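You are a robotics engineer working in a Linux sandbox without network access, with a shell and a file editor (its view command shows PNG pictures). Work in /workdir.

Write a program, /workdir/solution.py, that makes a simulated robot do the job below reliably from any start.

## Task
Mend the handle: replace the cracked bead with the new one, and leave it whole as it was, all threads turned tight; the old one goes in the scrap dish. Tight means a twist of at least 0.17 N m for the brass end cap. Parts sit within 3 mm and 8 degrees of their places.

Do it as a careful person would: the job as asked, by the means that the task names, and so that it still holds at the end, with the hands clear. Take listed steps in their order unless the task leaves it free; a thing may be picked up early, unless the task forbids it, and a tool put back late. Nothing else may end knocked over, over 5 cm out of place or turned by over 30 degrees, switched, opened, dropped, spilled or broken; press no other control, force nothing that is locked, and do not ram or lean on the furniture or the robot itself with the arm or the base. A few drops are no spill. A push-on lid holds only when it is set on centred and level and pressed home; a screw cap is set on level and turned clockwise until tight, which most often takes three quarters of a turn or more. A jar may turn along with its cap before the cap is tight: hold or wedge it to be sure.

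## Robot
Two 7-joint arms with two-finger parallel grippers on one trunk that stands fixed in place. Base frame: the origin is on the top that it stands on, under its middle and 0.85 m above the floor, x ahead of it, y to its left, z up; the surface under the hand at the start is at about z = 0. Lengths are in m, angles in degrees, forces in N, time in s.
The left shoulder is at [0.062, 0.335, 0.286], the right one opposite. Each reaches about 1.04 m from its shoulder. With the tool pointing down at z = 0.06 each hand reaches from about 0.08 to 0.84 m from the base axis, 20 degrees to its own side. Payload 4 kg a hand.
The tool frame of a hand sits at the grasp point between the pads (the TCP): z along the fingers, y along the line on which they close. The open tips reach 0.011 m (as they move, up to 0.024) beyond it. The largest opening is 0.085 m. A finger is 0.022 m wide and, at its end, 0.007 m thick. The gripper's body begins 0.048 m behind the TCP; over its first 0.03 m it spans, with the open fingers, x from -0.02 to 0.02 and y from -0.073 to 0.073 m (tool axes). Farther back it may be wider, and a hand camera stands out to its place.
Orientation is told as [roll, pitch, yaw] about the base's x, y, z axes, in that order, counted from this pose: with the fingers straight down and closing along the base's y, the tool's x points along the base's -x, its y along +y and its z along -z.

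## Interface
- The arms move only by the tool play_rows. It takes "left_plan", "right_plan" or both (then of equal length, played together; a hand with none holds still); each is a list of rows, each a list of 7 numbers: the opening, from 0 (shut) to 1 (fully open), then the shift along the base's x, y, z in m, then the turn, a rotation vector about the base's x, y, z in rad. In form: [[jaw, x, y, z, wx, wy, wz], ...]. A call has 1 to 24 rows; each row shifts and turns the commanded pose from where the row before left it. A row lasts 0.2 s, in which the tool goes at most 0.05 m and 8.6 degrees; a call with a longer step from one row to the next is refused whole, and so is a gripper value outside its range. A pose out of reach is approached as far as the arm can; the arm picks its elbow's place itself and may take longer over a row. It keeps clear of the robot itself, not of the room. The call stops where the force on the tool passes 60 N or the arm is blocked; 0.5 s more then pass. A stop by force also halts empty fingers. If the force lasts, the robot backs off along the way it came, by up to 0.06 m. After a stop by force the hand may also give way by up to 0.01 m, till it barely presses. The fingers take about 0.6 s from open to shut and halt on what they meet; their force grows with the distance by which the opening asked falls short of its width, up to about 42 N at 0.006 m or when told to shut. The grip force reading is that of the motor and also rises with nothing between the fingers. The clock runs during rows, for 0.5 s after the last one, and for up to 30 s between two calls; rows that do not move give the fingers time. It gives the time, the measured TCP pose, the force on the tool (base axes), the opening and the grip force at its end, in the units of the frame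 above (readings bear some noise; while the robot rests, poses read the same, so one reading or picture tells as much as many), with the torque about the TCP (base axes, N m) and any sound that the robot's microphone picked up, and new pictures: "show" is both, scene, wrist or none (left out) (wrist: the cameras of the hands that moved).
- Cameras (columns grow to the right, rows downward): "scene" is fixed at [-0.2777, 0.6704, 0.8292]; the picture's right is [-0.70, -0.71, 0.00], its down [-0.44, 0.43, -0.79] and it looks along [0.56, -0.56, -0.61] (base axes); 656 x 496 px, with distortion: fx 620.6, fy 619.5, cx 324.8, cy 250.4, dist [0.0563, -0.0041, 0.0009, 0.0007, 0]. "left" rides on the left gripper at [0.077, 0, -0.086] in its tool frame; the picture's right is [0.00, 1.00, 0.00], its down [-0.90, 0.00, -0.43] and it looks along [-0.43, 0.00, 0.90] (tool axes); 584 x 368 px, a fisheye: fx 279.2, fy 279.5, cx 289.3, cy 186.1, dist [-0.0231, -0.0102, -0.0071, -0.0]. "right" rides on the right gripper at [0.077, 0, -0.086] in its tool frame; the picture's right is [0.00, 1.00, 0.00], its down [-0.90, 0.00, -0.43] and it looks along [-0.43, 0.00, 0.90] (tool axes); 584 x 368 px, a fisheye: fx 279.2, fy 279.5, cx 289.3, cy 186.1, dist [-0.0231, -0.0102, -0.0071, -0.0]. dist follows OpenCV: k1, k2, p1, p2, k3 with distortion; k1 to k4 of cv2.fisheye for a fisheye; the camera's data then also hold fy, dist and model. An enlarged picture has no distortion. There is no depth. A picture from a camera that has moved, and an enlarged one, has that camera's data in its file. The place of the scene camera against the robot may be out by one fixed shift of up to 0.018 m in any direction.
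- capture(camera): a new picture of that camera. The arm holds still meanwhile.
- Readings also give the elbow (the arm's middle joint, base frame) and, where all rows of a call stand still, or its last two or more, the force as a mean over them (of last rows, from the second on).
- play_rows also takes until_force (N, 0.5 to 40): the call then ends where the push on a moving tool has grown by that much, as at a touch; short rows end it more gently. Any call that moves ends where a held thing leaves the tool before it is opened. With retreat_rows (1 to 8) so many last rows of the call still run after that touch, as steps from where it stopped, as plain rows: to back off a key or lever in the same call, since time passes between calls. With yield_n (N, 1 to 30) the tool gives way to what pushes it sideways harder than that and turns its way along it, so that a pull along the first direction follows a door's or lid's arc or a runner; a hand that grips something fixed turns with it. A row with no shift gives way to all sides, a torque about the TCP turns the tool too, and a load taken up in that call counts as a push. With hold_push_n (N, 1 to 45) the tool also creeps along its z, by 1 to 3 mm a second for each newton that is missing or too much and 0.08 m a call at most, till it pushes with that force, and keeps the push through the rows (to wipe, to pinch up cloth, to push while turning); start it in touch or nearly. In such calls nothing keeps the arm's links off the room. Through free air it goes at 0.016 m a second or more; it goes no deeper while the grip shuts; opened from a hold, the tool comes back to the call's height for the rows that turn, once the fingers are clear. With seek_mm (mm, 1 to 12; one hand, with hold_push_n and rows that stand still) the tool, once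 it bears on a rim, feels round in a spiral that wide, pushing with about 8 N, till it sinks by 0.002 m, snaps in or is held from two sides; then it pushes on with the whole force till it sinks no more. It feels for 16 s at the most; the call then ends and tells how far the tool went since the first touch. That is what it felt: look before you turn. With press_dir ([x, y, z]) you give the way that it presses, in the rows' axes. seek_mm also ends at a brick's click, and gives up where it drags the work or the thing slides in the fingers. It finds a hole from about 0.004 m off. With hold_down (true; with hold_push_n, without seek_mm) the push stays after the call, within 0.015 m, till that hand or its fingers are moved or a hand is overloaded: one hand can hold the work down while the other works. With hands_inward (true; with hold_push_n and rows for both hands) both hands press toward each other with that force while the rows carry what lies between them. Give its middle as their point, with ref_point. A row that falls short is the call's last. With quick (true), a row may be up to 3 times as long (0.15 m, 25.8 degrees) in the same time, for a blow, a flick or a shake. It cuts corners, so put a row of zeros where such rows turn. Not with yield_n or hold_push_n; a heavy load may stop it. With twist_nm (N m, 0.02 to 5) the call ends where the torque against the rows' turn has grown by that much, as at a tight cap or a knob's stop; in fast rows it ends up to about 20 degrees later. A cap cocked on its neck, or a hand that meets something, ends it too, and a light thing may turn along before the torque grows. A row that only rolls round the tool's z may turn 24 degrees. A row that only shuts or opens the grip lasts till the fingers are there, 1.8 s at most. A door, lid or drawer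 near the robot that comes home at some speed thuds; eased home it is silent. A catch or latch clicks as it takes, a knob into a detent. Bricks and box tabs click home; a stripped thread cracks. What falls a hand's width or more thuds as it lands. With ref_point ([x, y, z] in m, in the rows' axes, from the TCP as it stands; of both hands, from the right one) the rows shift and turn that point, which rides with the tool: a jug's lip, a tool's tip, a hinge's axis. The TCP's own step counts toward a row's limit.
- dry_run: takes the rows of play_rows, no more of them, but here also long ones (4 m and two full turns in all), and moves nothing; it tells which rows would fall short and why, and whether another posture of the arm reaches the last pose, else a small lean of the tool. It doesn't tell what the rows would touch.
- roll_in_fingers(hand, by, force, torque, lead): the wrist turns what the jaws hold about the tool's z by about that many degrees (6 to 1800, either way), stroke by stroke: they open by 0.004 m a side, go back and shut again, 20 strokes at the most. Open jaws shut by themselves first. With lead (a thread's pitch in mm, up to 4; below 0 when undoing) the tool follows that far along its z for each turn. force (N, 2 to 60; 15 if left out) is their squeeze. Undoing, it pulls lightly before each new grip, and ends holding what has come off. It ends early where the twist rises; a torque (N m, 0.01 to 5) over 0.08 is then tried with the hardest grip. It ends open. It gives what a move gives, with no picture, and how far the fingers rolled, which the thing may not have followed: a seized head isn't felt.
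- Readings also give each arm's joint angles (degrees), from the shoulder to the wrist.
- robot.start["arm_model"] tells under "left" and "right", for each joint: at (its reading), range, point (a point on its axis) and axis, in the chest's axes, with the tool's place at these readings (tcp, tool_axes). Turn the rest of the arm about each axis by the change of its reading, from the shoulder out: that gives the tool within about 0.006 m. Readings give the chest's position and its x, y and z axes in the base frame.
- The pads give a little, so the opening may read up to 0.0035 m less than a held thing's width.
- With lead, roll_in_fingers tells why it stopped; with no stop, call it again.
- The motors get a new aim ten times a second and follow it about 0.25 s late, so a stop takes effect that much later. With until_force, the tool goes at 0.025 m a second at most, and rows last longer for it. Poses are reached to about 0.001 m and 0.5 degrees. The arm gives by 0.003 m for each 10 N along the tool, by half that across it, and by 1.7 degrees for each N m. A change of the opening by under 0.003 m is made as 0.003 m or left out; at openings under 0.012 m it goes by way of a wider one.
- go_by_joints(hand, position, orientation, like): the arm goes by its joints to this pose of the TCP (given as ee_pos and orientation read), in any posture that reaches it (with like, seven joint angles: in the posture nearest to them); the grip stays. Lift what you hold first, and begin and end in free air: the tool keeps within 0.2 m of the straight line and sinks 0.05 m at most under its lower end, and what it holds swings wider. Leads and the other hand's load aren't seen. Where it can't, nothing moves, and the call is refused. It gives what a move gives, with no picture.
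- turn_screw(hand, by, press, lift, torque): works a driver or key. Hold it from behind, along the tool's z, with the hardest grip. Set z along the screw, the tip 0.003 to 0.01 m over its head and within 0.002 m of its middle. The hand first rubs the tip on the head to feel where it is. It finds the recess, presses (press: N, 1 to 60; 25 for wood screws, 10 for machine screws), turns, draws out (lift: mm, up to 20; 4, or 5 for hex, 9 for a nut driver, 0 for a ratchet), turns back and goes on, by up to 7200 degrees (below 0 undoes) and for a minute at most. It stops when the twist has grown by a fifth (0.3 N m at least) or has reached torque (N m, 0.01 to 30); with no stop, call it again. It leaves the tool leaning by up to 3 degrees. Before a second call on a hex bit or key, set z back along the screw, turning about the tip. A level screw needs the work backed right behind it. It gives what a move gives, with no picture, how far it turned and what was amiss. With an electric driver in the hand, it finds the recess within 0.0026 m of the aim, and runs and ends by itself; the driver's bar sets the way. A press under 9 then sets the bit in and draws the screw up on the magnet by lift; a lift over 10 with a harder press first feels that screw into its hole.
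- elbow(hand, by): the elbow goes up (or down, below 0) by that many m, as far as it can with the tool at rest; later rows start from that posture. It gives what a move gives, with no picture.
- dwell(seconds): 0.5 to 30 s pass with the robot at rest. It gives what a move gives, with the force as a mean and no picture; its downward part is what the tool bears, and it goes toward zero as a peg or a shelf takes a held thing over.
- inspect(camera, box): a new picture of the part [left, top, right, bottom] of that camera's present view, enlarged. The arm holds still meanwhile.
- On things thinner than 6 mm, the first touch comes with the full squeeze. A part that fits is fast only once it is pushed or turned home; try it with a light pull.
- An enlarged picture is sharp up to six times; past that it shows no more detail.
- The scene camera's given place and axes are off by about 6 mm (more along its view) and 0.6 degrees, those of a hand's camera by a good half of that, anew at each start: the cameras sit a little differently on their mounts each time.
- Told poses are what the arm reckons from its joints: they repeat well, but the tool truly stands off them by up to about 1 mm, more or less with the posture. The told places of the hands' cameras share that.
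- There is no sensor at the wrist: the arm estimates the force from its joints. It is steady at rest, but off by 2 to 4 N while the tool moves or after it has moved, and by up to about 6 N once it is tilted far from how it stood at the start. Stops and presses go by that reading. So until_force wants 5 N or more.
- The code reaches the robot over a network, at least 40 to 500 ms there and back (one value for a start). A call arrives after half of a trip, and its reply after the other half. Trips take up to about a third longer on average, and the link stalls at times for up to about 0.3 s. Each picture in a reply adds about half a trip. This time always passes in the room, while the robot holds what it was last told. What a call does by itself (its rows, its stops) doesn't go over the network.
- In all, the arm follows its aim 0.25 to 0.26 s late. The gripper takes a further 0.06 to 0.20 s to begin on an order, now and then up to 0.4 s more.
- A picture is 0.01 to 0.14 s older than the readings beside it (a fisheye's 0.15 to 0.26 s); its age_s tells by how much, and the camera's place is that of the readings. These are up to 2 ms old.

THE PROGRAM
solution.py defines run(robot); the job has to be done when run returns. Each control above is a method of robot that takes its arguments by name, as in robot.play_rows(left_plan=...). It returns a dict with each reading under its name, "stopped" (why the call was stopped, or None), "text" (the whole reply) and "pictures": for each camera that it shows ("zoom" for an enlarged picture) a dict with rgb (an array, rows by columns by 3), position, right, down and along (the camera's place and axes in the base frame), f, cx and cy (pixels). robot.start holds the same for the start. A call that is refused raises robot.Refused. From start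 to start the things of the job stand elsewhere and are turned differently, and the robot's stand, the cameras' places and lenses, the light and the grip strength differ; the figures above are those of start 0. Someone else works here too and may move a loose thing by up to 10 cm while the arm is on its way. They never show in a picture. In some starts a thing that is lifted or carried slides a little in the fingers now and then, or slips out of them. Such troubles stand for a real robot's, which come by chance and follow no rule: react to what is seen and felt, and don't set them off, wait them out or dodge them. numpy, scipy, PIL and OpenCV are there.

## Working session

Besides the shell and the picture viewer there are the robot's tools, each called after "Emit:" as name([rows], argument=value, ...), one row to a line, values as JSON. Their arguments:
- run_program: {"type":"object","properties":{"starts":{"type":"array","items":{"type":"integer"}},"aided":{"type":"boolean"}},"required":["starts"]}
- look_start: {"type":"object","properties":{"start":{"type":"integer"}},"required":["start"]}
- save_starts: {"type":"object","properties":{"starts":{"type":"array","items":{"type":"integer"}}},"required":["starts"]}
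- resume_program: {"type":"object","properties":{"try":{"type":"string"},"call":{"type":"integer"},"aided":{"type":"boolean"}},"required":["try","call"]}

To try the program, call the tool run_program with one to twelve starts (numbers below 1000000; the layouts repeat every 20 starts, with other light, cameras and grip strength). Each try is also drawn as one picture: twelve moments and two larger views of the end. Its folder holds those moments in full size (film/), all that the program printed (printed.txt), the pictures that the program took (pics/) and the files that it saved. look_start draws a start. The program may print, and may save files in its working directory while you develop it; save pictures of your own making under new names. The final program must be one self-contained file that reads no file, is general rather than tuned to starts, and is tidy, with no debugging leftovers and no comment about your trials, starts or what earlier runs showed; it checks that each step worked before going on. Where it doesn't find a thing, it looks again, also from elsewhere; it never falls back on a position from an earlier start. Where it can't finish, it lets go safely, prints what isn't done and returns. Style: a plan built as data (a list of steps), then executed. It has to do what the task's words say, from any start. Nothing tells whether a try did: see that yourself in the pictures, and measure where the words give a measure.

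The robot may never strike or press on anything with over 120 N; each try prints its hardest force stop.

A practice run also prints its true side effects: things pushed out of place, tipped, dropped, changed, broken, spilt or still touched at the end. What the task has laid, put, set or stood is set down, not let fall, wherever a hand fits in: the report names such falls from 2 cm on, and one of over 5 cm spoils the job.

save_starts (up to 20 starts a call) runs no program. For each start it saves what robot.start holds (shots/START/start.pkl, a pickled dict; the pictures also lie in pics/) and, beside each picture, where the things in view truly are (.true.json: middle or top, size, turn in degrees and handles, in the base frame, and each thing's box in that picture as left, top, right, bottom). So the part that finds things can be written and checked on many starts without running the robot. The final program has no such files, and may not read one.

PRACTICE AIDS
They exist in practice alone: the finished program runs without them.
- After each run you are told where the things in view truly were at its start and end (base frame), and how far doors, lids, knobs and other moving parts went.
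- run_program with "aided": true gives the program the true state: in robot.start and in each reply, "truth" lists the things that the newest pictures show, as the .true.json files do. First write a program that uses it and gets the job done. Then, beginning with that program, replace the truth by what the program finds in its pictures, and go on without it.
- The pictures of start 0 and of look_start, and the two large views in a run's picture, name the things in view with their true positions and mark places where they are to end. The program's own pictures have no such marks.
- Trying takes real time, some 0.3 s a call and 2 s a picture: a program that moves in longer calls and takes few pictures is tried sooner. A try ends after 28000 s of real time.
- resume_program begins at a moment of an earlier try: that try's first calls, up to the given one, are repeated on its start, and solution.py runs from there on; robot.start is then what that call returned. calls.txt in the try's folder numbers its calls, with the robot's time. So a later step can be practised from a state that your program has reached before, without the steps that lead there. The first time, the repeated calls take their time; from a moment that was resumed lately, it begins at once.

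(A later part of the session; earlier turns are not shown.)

Emit:
run_program(starts=[2,4,5,7,8,9,13,18], aided=true)

```text
start 2: the program ran to its end; ended at 840 s after 427 calls; force stops 0; side effects: none; picture: runs/016_start2/film.png
truly, at the start (base frame, m): brown bead middle [0.208, 0.0, 0.081], turned -90.0 degrees; orange bead middle [0.208, 0.0, 0.102], turned -90.0 degrees; new bead middle [0.143, 0.201, 0.02], turned -39.0 degrees; green bead middle [0.208, 0.0, 0.144], turned -90.0 degrees; teal bead middle [0.208, 0.0, 0.165], turned -90.0 degrees; blue bead middle [0.208, 0.0, 0.186], turned -90.0 degrees; purple bead middle [0.208, 0.0, 0.207], turned -90.0 degrees; brass end cap middle [0.208, 0.0, 0.235], turned -90.0 degrees; cracked bead middle [0.208, 0.0, 0.123], turned -90.0 degrees; scrap dish top [0.238, -0.14, 0.013], turned -90.0 degrees; label printer power switch middle [0.64, -0.21, 0.073], turned to -7.0 degrees (shut -7.0, open 7.0); eyelet press lever middle [0.395, -0.48, 0.299], turned to -0.0 degrees (shut 0.0, open 50.0); parcel scale tare button middle [0.614, -0.095, 0.019], slid to -0.0 (shut 0.0, open 0.002); label printer print button middle [0.64, -0.305, 0.07], slid to -0.0 (shut 0.0, open 0.002); scrap dish middle [0.238, -0.14, 0.019], turned -90.0 degrees; label printer lid middle [0.716, -0.26, 0.095], turned to -0.0 degrees (shut 0.0, open 100.0)
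truly, at the end (base frame, m): brown bead middle [0.208, 0.001, 0.081], turned -90.0 degrees; orange bead middle [0.208, 0.001, 0.102], turned -90.0 degrees; new bead middle [0.208, 0.001, 0.123], turned -28.0 degrees; green bead middle [0.209, 0.001, 0.144], turned -36.0 degrees; teal bead middle [0.209, 0.001, 0.165], turned -96.0 degrees; blue bead middle [0.208, 0.0, 0.186], turned -90.0 degrees; purple bead middle [0.209, 0.001, 0.207], turned 67.0 degrees; brass end cap middle [0.208, 0.001, 0.235], turned -88.0 degrees; cracked bead middle [0.231, -0.14, 0.024], turned -70.0 degrees; scrap dish top [0.238, -0.14, 0.013], turned -90.0 degrees; eyelet press lever middle [0.395, -0.48, 0.299], turned to -0.0 degrees (shut 0.0, open 50.0); handle vice middle [0.212, 0.001, 0.119], turned -90.0 degrees; mending board middle [0.208, 0.0, 0.005], turned -90.0 degrees; scrap dish middle [0.238, -0.14, 0.019], turned -90.0 degrees; eyelet press ram middle [0.42, -0.48, 0.109], slid to -0.0 (shut 0.0, open 0.022)
truly, parts that move: label printer power switch turns from -7 (shut) to 7 (open) degrees: -7 at the start, -7 to -7 on the way, -7 at the end; eyelet press lever turns from 0 (shut) to 50 (open) degrees: -0 at the start, -0 to -0 on the way, -0 at the end; parcel scale tare button slides from 0 (shut) to 2 (open) mm: -0 at the start, -0 to -0 on the way, -0 at the end; label printer print button slides from 0 (shut) to 2 (open) mm: -0 at the start, -0 to -0 on the way, -0 at the end; label printer lid turns from 0 (shut) to 100 (open) degrees: -0 at the start, -0 to -0 on the way, -0 at the end; eyelet press ram slides from 0 (shut) to 22 (open) mm: -0 at the start, -0 to -0 on the way, -0 at the end; work table second drawer slides from 0 (shut) to 296 (open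) mm: 0 at the start, 0 to 0 on the way, 0 at the end
put the green bead aside: the held thing left the tool (hook)
put the new bead on the rod: the new bead is not where it was thought to be
The handle is mended.
calls 427 real 1898

start 4: the program ran to its end; ended at 1005 s after 520 calls; force stops 0; side effects: none; picture: runs/016_start4/film.png
truly, at the start (base frame, m): brown bead middle [0.208, 0.0, 0.081], turned -90.0 degrees; orange bead middle [0.208, 0.0, 0.102], turned -90.0 degrees; new bead middle [0.051, 0.083, 0.011], turned 114.0 degrees; green bead middle [0.208, 0.0, 0.144], turned -90.0 degrees; teal bead middle [0.208, 0.0, 0.165], turned -90.0 degrees; blue bead middle [0.208, 0.0, 0.186], turned -90.0 degrees; purple bead middle [0.208, 0.0, 0.207], turned -90.0 degrees; brass end cap middle [0.208, 0.0, 0.235], turned -90.0 degrees; cracked bead middle [0.208, 0.0, 0.123], turned -90.0 degrees; scrap dish top [0.238, -0.14, 0.013], turned -90.0 degrees; eyelet press lever middle [0.395, -0.48, 0.299], turned to -0.0 degrees (shut 0.0, open 50.0); eyelet press ram middle [0.42, -0.48, 0.109], slid to -0.0 (shut 0.0, open 0.022); label printer power switch middle [0.64, -0.21, 0.073], turned to -7.0 degrees (shut -7.0, open 7.0); label printer print button middle [0.64, -0.305, 0.07], slid to -0.0 (shut 0.0, open 0.002); scrap dish middle [0.238, -0.14, 0.019], turned -90.0 degrees; bag handle leaflet middle [0.711, 0.28, 0.133], turned -91.0 degrees
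truly, at the end (base frame, m): brown bead middle [0.208, 0.0, 0.081], turned -90.0 degrees; orange bead middle [0.208, 0.0, 0.102], turned -90.0 degrees; new bead middle [0.208, 0.0, 0.123], turned 114.0 degrees; green bead middle [0.209, 0.0, 0.144], turned -80.0 degrees; teal bead middle [0.208, 0.0, 0.165], turned -90.0 degrees; blue bead middle [0.208, -0.001, 0.186], turned 70.0 degrees; purple bead middle [0.208, -0.001, 0.207], turned -51.0 degrees; brass end cap middle [0.208, 0.0, 0.235], turned -88.0 degrees; cracked bead middle [0.242, -0.15, 0.024], turned -80.0 degrees; scrap dish top [0.238, -0.14, 0.013], turned -90.0 degrees; eyelet press lever middle [0.395, -0.48, 0.299], turned to -0.0 degrees (shut 0.0, open 50.0); handle vice middle [0.212, 0.0, 0.119], turned -90.0 degrees; mending board middle [0.208, 0.0, 0.005], turned -90.0 degrees; scrap dish middle [0.238, -0.14, 0.019], turned -90.0 degrees; eyelet press ram middle [0.42, -0.48, 0.109], slid to -0.0 (shut 0.0, open 0.022)
truly, parts that move: eyelet press lever turns from 0 (shut) to 50 (open) degrees: -0 at the start, -0 to -0 on the way, -0 at the end; eyelet press ram slides from 0 (shut) to 22 (open) mm: -0 at the start, -0 to -0 on the way, -0 at the end; label printer power switch turns from -7 (shut) to 7 (open) degrees: -7 at the start, -7 to -7 on the way, -7 at the end; label printer print button slides from 0 (shut) to 2 (open) mm: -0 at the start, -0 to -0 on the way, -0 at the end; parcel scale tare button slides from 0 (shut) to 2 (open) mm: -0 at the start, -0 to -0 on the way, -0 at the end; work table second drawer slides from 0 (shut) to 296 (open) mm: 0 at the start, 0 to 0 on the way, 0 at the end; work table third drawer slides from 0 (shut) to 296 (open) mm: 0 at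 the start, 0 to 0 on the way, 0 at the end
put the end cap aside: the held thing left the tool (hook)
put the green bead on the rod: the green bead slipped out of the fingers
The handle is mended.
calls 520 real 2108

start 5: the program ran to its end; ended at 1698 s after 790 calls; force stops 0; side effects: none; picture: runs/016_start5/film.png
truly, at the start (base frame, m): brown bead middle [0.208, 0.0, 0.081], turned -90.0 degrees; orange bead middle [0.208, 0.0, 0.102], turned -90.0 degrees; new bead middle [0.15, 0.207, 0.02], turned 68.0 degrees; green bead middle [0.208, 0.0, 0.144], turned -90.0 degrees; teal bead middle [0.208, 0.0, 0.165], turned -90.0 degrees; blue bead middle [0.208, 0.0, 0.186], turned -90.0 degrees; purple bead middle [0.208, 0.0, 0.207], turned -90.0 degrees; brass end cap middle [0.208, 0.0, 0.235], turned -90.0 degrees; cracked bead middle [0.208, 0.0, 0.123], turned -90.0 degrees; scrap dish top [0.238, -0.14, 0.013], turned -90.0 degrees; eyelet press lever middle [0.395, -0.48, 0.299], turned to -0.0 degrees (shut 0.0, open 50.0); label printer power switch middle [0.64, -0.21, 0.073], turned to -7.0 degrees (shut -7.0, open 7.0); label printer print button middle [0.64, -0.305, 0.07], slid to -0.0 (shut 0.0, open 0.002); parcel scale tare button middle [0.614, -0.095, 0.019], slid to -0.0 (shut 0.0, open 0.002); scrap dish middle [0.238, -0.14, 0.019], turned -90.0 degrees; label printer lid middle [0.717, -0.26, 0.095], turned to -0.0 degrees (shut 0.0, open 100.0)
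truly, at the end (base frame, m): brown bead middle [0.207, 0.001, 0.081], turned -90.0 degrees; orange bead middle [0.207, 0.001, 0.102], turned -90.0 degrees; new bead middle [0.207, 0.0, 0.123], turned 38.0 degrees; green bead middle [0.207, 0.0, 0.144], turned -88.0 degrees; teal bead middle [0.207, 0.0, 0.165], turned -81.0 degrees; blue bead middle [0.207, 0.0, 0.186], turned 51.0 degrees; purple bead middle [0.207, 0.001, 0.207], turned -80.0 degrees; brass end cap middle [0.207, 0.0, 0.235], turned 90.0 degrees; cracked bead middle [0.235, -0.143, 0.024], turned 80.0 degrees; scrap dish top [0.238, -0.141, 0.013], turned -90.0 degrees; eyelet press lever middle [0.395, -0.48, 0.299], turned to -0.0 degrees (shut 0.0, open 50.0); handle vice middle [0.211, 0.0, 0.119], turned -89.0 degrees; mending board middle [0.208, 0.0, 0.005], turned -90.0 degrees; scrap dish middle [0.238, -0.141, 0.019], turned -90.0 degrees; eyelet press ram middle [0.42, -0.48, 0.109], slid to -0.0 (shut 0.0, open 0.022)
truly, parts that move: eyelet press lever turns from 0 (shut) to 50 (open) degrees: -0 at the start, -0 to -0 on the way, -0 at the end; label printer power switch turns from -7 (shut) to 7 (open) degrees: -7 at the start, -7 to -7 on the way, -7 at the end; label printer print button slides from 0 (shut) to 2 (open) mm: -0 at the start, -0 to -0 on the way, -0 at the end; parcel scale tare button slides from 0 (shut) to 2 (open) mm: -0 at the start, -0 to -0 on the way, -0 at the end; label printer lid turns from 0 (shut) to 100 (open) degrees: -0 at the start, -0 to -0 on the way, -0 at the end; eyelet press ram slides from 0 (shut) to 22 (open) mm: -0 at the start, -0 to -0 on the way, -0 at the end; work table second drawer slides from 0 (shut) to 296 (open) mm: 0 at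 the start, 0 to 0 on the way, 0 at the end
put the end cap on the rod: stopped in row 9 (left hand): the held thing left the tool; th
put the end cap on the rod: the end cap is not where it was thought to be
The handle is mended.
calls 790 real 3343

start 7: the program ran to its end; ended at 444 s after 380 calls; force stops 0; side effects: none; picture: runs/016_start7/film.png
truly, at the start (base frame, m): brown bead middle [0.208, 0.05, 0.081], turned -90.0 degrees; orange bead middle [0.208, 0.05, 0.102], turned -90.0 degrees; new bead middle [0.099, 0.172, 0.02], turned -71.0 degrees; green bead middle [0.208, 0.05, 0.144], turned -90.0 degrees; teal bead middle [0.208, 0.05, 0.165], turned -90.0 degrees; blue bead middle [0.208, 0.05, 0.186], turned -90.0 degrees; purple bead middle [0.208, 0.05, 0.207], turned -90.0 degrees; brass end cap middle [0.208, 0.05, 0.235], turned -90.0 degrees; cracked bead middle [0.208, 0.05, 0.123], turned -90.0 degrees; scrap dish top [0.238, -0.09, 0.013], turned -90.0 degrees; eyelet press lever middle [0.395, -0.43, 0.299], turned to -0.0 degrees (shut 0.0, open 50.0)
truly, at the end (base frame, m): 
truly, parts that move: eyelet press lever turns from 0 (shut) to 50 (open) degrees: -0 at the start, -0 to -0 on the way, -0 at the end; eyelet press ram slides from 0 (shut) to 22 (open) mm: -0 at the start, -0 to -0 on the way, -0 at the end; parcel scale tare button slides from 0 (shut) to 2 (open) mm: -0 at the start, -0 to -0 on the way, -0 at the end; label printer power switch turns from -7 (shut) to 7 (open) degrees: -7 at the start, -7 to -7 on the way, -7 at the end; work table second drawer slides from 0 (shut) to 296 (open) mm: 0 at the start, 0 to 0 on the way, 0 at the end
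put the green bead on the rod: the hand cannot get at the green bead
put the green bead on the rod: the hand cannot get at the green bead
Not done: put the green bead on the rod; put the teal bead on the rod; put the blue bead o
calls 380 real 925

start 8: the program ran to its end; ended at 800 s after 443 calls; force stops 0; side effects: none; picture: runs/016_start8/film.png
truly, at the start (base frame, m): brown bead middle [0.208, 0.05, 0.081], turned -90.0 degrees; orange bead middle [0.208, 0.05, 0.102], turned -90.0 degrees; new bead middle [0.121, 0.2, 0.02], turned 148.0 degrees; green bead middle [0.208, 0.05, 0.144], turned -90.0 degrees; teal bead middle [0.208, 0.05, 0.165], turned -90.0 degrees; blue bead middle [0.208, 0.05, 0.186], turned -90.0 degrees; purple bead middle [0.208, 0.05, 0.207], turned -90.0 degrees; brass end cap middle [0.208, 0.05, 0.235], turned -90.0 degrees; cracked bead middle [0.208, 0.05, 0.123], turned -90.0 degrees; scrap dish top [0.238, -0.09, 0.013], turned -90.0 degrees; eyelet press lever middle [0.395, -0.43, 0.299], turned to -0.0 degrees (shut 0.0, open 50.0); label printer power switch middle [0.64, -0.16, 0.073], turned to -7.0 degrees (shut -7.0, open 7.0); parcel scale tare button middle [0.614, -0.045, 0.019], slid to -0.0 (shut 0.0, open 0.002); label printer print button middle [0.64, -0.255, 0.07], slid to -0.0 (shut 0.0, open 0.002); label printer lid middle [0.716, -0.21, 0.095], turned to -0.0 degrees (shut 0.0, open 100.0)
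truly, at the end (base frame, m): brown bead middle [0.208, 0.05, 0.081], turned -90.0 degrees; orange bead middle [0.208, 0.05, 0.102], turned -90.0 degrees; new bead middle [0.207, 0.049, 0.123], turned 159.0 degrees; green bead middle [0.207, 0.05, 0.144], turned -70.0 degrees; teal bead middle [0.208, 0.049, 0.165], turned 109.0 degrees; blue bead middle [0.208, 0.05, 0.186], turned 11.0 degrees; purple bead middle [0.207, 0.049, 0.207], turned -76.0 degrees; brass end cap middle [0.208, 0.05, 0.235], turned -87.0 degrees; cracked bead middle [0.242, -0.095, 0.024], turned -91.0 degrees; scrap dish top [0.238, -0.09, 0.013], turned -90.0 degrees; eyelet press lever middle [0.395, -0.43, 0.299], turned to -0.0 degrees (shut 0.0, open 50.0); handle vice middle [0.212, 0.05, 0.119], turned -90.0 degrees; mending board middle [0.208, 0.05, 0.005], turned -90.0 degrees; scrap dish middle [0.238, -0.09, 0.019], turned -90.0 degrees; eyelet press ram middle [0.42, -0.43, 0.109], slid to -0.0 (shut 0.0, open 0.022)
truly, parts that move: eyelet press lever turns from 0 (shut) to 50 (open) degrees: -0 at the start, -0 to -0 on the way, -0 at the end; label printer power switch turns from -7 (shut) to 7 (open) degrees: -7 at the start, -7 to -7 on the way, -7 at the end; parcel scale tare button slides from 0 (shut) to 2 (open) mm: -0 at the start, -0 to -0 on the way, -0 at the end; label printer print button slides from 0 (shut) to 2 (open) mm: -0 at the start, -0 to -0 on the way, -0 at the end; label printer lid turns from 0 (shut) to 100 (open) degrees: -0 at the start, -0 to -0 on the way, -0 at the end; eyelet press ram slides from 0 (shut) to 22 (open) mm: -0 at the start, -0 to -0 on the way, -0 at the end; work table second drawer slides from 0 (shut) to 296 (open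) mm: 0 at the start, 0 to 0 on the way, 0 at the end
put the teal bead on the rod: the held thing left the tool (hook)
put the purple bead on the rod: the purple bead slipped out of the fingers
The handle is mended.
calls 443 real 1747

start 9: the program ran to its end; ended at 770 s after 421 calls; force stops 0; side effects: none; picture: runs/016_start9/film.png
truly, at the start (base frame, m): brown bead middle [0.208, 0.0, 0.081], turned -90.0 degrees; orange bead middle [0.208, 0.0, 0.102], turned -90.0 degrees; new bead middle [0.053, 0.141, 0.011], turned 169.0 degrees; green bead middle [0.208, 0.0, 0.144], turned -90.0 degrees; teal bead middle [0.208, 0.0, 0.165], turned -90.0 degrees; blue bead middle [0.208, 0.0, 0.186], turned -90.0 degrees; purple bead middle [0.208, 0.0, 0.207], turned -90.0 degrees; brass end cap middle [0.208, 0.0, 0.235], turned -90.0 degrees; cracked bead middle [0.208, 0.0, 0.123], turned -90.0 degrees; scrap dish top [0.238, -0.14, 0.013], turned -90.0 degrees; eyelet press lever middle [0.395, -0.48, 0.299], turned to -0.0 degrees (shut 0.0, open 50.0); scrap dish middle [0.238, -0.14, 0.019], turned -90.0 degrees; handle vice middle [0.212, 0.0, 0.119], turned -90.0 degrees; eyelet press ram middle [0.42, -0.48, 0.109], slid to -0.0 (shut 0.0, open 0.022)
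truly, at the end (base frame, m): brown bead middle [0.208, 0.0, 0.081], turned -90.0 degrees; orange bead middle [0.208, 0.0, 0.102], turned -90.0 degrees; new bead middle [0.208, -0.001, 0.123], turned 169.0 degrees; green bead middle [0.207, 0.0, 0.144], turned -116.0 degrees; teal bead middle [0.208, 0.0, 0.165], turned -83.0 degrees; blue bead middle [0.208, -0.001, 0.186], turned 50.0 degrees; purple bead middle [0.207, 0.0, 0.207], turned -53.0 degrees; brass end cap middle [0.208, 0.0, 0.235], turned 93.0 degrees; cracked bead middle [0.23, -0.143, 0.024], turned -70.0 degrees; scrap dish top [0.238, -0.14, 0.013], turned -90.0 degrees; eyelet press lever middle [0.395, -0.48, 0.299], turned to -0.0 degrees (shut 0.0, open 50.0); handle vice middle [0.212, 0.0, 0.119], turned -90.0 degrees; mending board middle [0.208, 0.0, 0.005], turned -90.0 degrees; scrap dish middle [0.238, -0.14, 0.019], turned -90.0 degrees; eyelet press ram middle [0.42, -0.48, 0.109], slid to -0.0 (shut 0.0, open 0.022)
truly, parts that move: eyelet press lever turns from 0 (shut) to 50 (open) degrees: -0 at the start, -0 to -0 on the way, -0 at the end; eyelet press ram slides from 0 (shut) to 22 (open) mm: -0 at the start, -0 to -0 on the way, -0 at the end; parcel scale tare button slides from 0 (shut) to 2 (open) mm: -0 at the start, -0 to -0 on the way, -0 at the end; work table second drawer slides from 0 (shut) to 296 (open) mm: 0 at the start, 0 to 0 on the way, 0 at the end; work table third drawer slides from 0 (shut) to 296 (open) mm: 0 at the start, 0 to 0 on the way, 0 at the end; label printer power switch turns from -7 (shut) to 7 (open) degrees: -7 at the start, -7 to -7 on the way, -7 at the end
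put the green bead aside: the held thing left the tool (hook)
put the green bead on the rod: the held thing left the tool (hook)
The handle is mended.
calls 421 real 1705

start 13: the program ran to its end; ended at 773 s after 452 calls; force stops 0; side effects: none; picture: runs/016_start13/film.png
truly, at the start (base frame, m): brown bead middle [0.208, 0.05, 0.081], turned -90.0 degrees; orange bead middle [0.208, 0.05, 0.102], turned -90.0 degrees; new bead middle [0.099, 0.174, 0.02], turned 41.0 degrees; green bead middle [0.208, 0.05, 0.144], turned -90.0 degrees; teal bead middle [0.208, 0.05, 0.165], turned -90.0 degrees; blue bead middle [0.208, 0.05, 0.186], turned -90.0 degrees; purple bead middle [0.208, 0.05, 0.207], turned -90.0 degrees; brass end cap middle [0.208, 0.05, 0.235], turned -90.0 degrees; cracked bead middle [0.208, 0.05, 0.123], turned -90.0 degrees; scrap dish top [0.238, -0.09, 0.013], turned -90.0 degrees; eyelet press lever middle [0.395, -0.43, 0.299], turned to -0.0 degrees (shut 0.0, open 50.0); bag handle leaflet middle [0.699, 0.319, 0.133], turned -91.0 degrees; scrap dish middle [0.238, -0.09, 0.019], turned -90.0 degrees; handle vice middle [0.212, 0.05, 0.119], turned -90.0 degrees; label printer power switch middle [0.64, -0.16, 0.073], turned to -7.0 degrees (shut -7.0, open 7.0)
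truly, at the end (base frame, m): brown bead middle [0.208, 0.05, 0.081], turned -90.0 degrees; orange bead middle [0.208, 0.05, 0.102], turned -90.0 degrees; new bead middle [0.207, 0.05, 0.123], turned 51.0 degrees; green bead middle [0.208, 0.051, 0.144], turned 49.0 degrees; teal bead middle [0.207, 0.05, 0.165], turned -10.0 degrees; blue bead middle [0.208, 0.051, 0.186], turned 128.0 degrees; purple bead middle [0.208, 0.05, 0.207], turned -80.0 degrees; brass end cap middle [0.208, 0.05, 0.235], turned -88.0 degrees; cracked bead middle [0.233, -0.095, 0.024], turned -80.0 degrees; scrap dish top [0.238, -0.09, 0.013], turned -90.0 degrees; eyelet press lever middle [0.395, -0.43, 0.299], turned to -0.0 degrees (shut 0.0, open 50.0); handle vice middle [0.212, 0.05, 0.119], turned -90.0 degrees; mending board middle [0.208, 0.05, 0.005], turned -90.0 degrees; scrap dish middle [0.238, -0.09, 0.019], turned -90.0 degrees; eyelet press ram middle [0.42, -0.43, 0.109], slid to -0.0 (shut 0.0, open 0.022)
truly, parts that move: eyelet press lever turns from 0 (shut) to 50 (open) degrees: -0 at the start, -0 to -0 on the way, -0 at the end; label printer power switch turns from -7 (shut) to 7 (open) degrees: -7 at the start, -7 to -7 on the way, -7 at the end; eyelet press ram slides from 0 (shut) to 22 (open) mm: -0 at the start, -0 to -0 on the way, -0 at the end; work table second drawer slides from 0 (shut) to 296 (open) mm: 0 at the start, 0 to 0 on the way, 0 at the end; parcel scale tare button slides from 0 (shut) to 2 (open) mm: -0 at the start, -0 to -0 on the way, -0 at the end
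put the end cap aside: the held thing left the tool (hook)
put the blue bead aside: the held thing left the tool (hook)
The handle is mended.
calls 452 real 1773

start 18: the program ran to its end; ended at 1156 s after 660 calls; force stops 0; side effects: pressed on eyelet press lever with the arm or base; picture: runs/016_start18/film.png
truly, at the start (base frame, m): brown bead middle [0.65, 0.242, 0.081], turned -180.0 degrees; orange bead middle [0.65, 0.242, 0.102], turned 180.0 degrees; new bead middle [0.69, 0.427, 0.011], turned 27.0 degrees; green bead middle [0.65, 0.242, 0.144], turned -180.0 degrees; teal bead middle [0.65, 0.242, 0.165], turned -180.0 degrees; blue bead middle [0.65, 0.242, 0.186], turned -180.0 degrees; purple bead middle [0.65, 0.242, 0.207], turned -180.0 degrees; brass end cap middle [0.65, 0.242, 0.235], turned -180.0 degrees; cracked bead middle [0.65, 0.242, 0.123], turned 180.0 degrees; scrap dish top [0.51, 0.212, 0.013], turned 180.0 degrees; eyelet press lever middle [0.17, 0.055, 0.299], turned to -0.0 degrees (shut 0.0, open 50.0); eyelet press ram middle [0.17, 0.03, 0.109], slid to -0.0 (shut 0.0, open 0.022); label printer print button middle [0.345, -0.19, 0.07], slid to -0.0 (shut 0.0, open 0.002); label printer power switch middle [0.44, -0.19, 0.073], turned to -7.0 degrees (shut -7.0, open 7.0); label printer lid middle [0.39, -0.266, 0.095], turned to -0.0 degrees (shut 0.0, open 100.0)
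truly, at the end (base frame, m): brown bead middle [0.65, 0.242, 0.081], turned 180.0 degrees; orange bead middle [0.65, 0.242, 0.102], turned 180.0 degrees; new bead middle [0.65, 0.242, 0.123], turned 7.0 degrees; green bead middle [0.65, 0.242, 0.144], turned -168.0 degrees; teal bead middle [0.65, 0.242, 0.165], turned 179.0 degrees; blue bead middle [0.65, 0.242, 0.186], turned 172.0 degrees; purple bead middle [0.65, 0.242, 0.207], turned -179.0 degrees; brass end cap middle [0.65, 0.242, 0.235], turned -179.0 degrees; cracked bead middle [0.509, 0.206, 0.024], turned 171.0 degrees; scrap dish top [0.51, 0.212, 0.013], turned 180.0 degrees; scrap dish middle [0.51, 0.212, 0.019], turned 180.0 degrees; handle vice middle [0.65, 0.238, 0.119], turned 180.0 degrees; mending board middle [0.65, 0.242, 0.005], turned 180.0 degrees; label printer plug middle [0.23, -0.399, 0.12], turned -180.0 degrees; eyelet press lever middle [0.17, 0.055, 0.299], turned to -0.0 degrees (shut 0.0, open 50.0); label printer lid middle [0.39, -0.266, 0.095], turned to -0.0 degrees (shut 0.0, open 100.0)
truly, parts that move: eyelet press lever turns from 0 (shut) to 50 (open) degrees: -0 at the start, -0 to 0.2 on the way, -0 at the end; eyelet press ram slides from 0 (shut) to 22 (open) mm: -0 at the start, -0 to 0.1 on the way, 0 at the end; label printer print button slides from 0 (shut) to 2 (open) mm: -0 at the start, -0 to -0 on the way, -0 at the end; label printer power switch turns from -7 (shut) to 7 (open) degrees: -7 at the start, -7 to -7 on the way, -7 at the end; label printer lid turns from 0 (shut) to 100 (open) degrees: -0 at the start, -0 to -0 on the way, -0 at the end; work table second drawer slides from 0 (shut) to 296 (open) mm: 0 at the start, 0 to 0 on the way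, 0 at the end; work table third drawer slides from 0 (shut) to 296 (open) mm: 0 at the start, 0 to 0 on the way, 0 at the end; parcel scale tare button slides from 0 (shut) to 2 (open) mm: -0 at the start, -0 to -0 on the way, -0 at the end
put the new bead on the rod: stopped in row 7 (left hand): the arm was blocked (upper arm 
put the green bead on the rod: the green bead slipped out of the fingers
The handle is mended.
calls 660 real 2267
```

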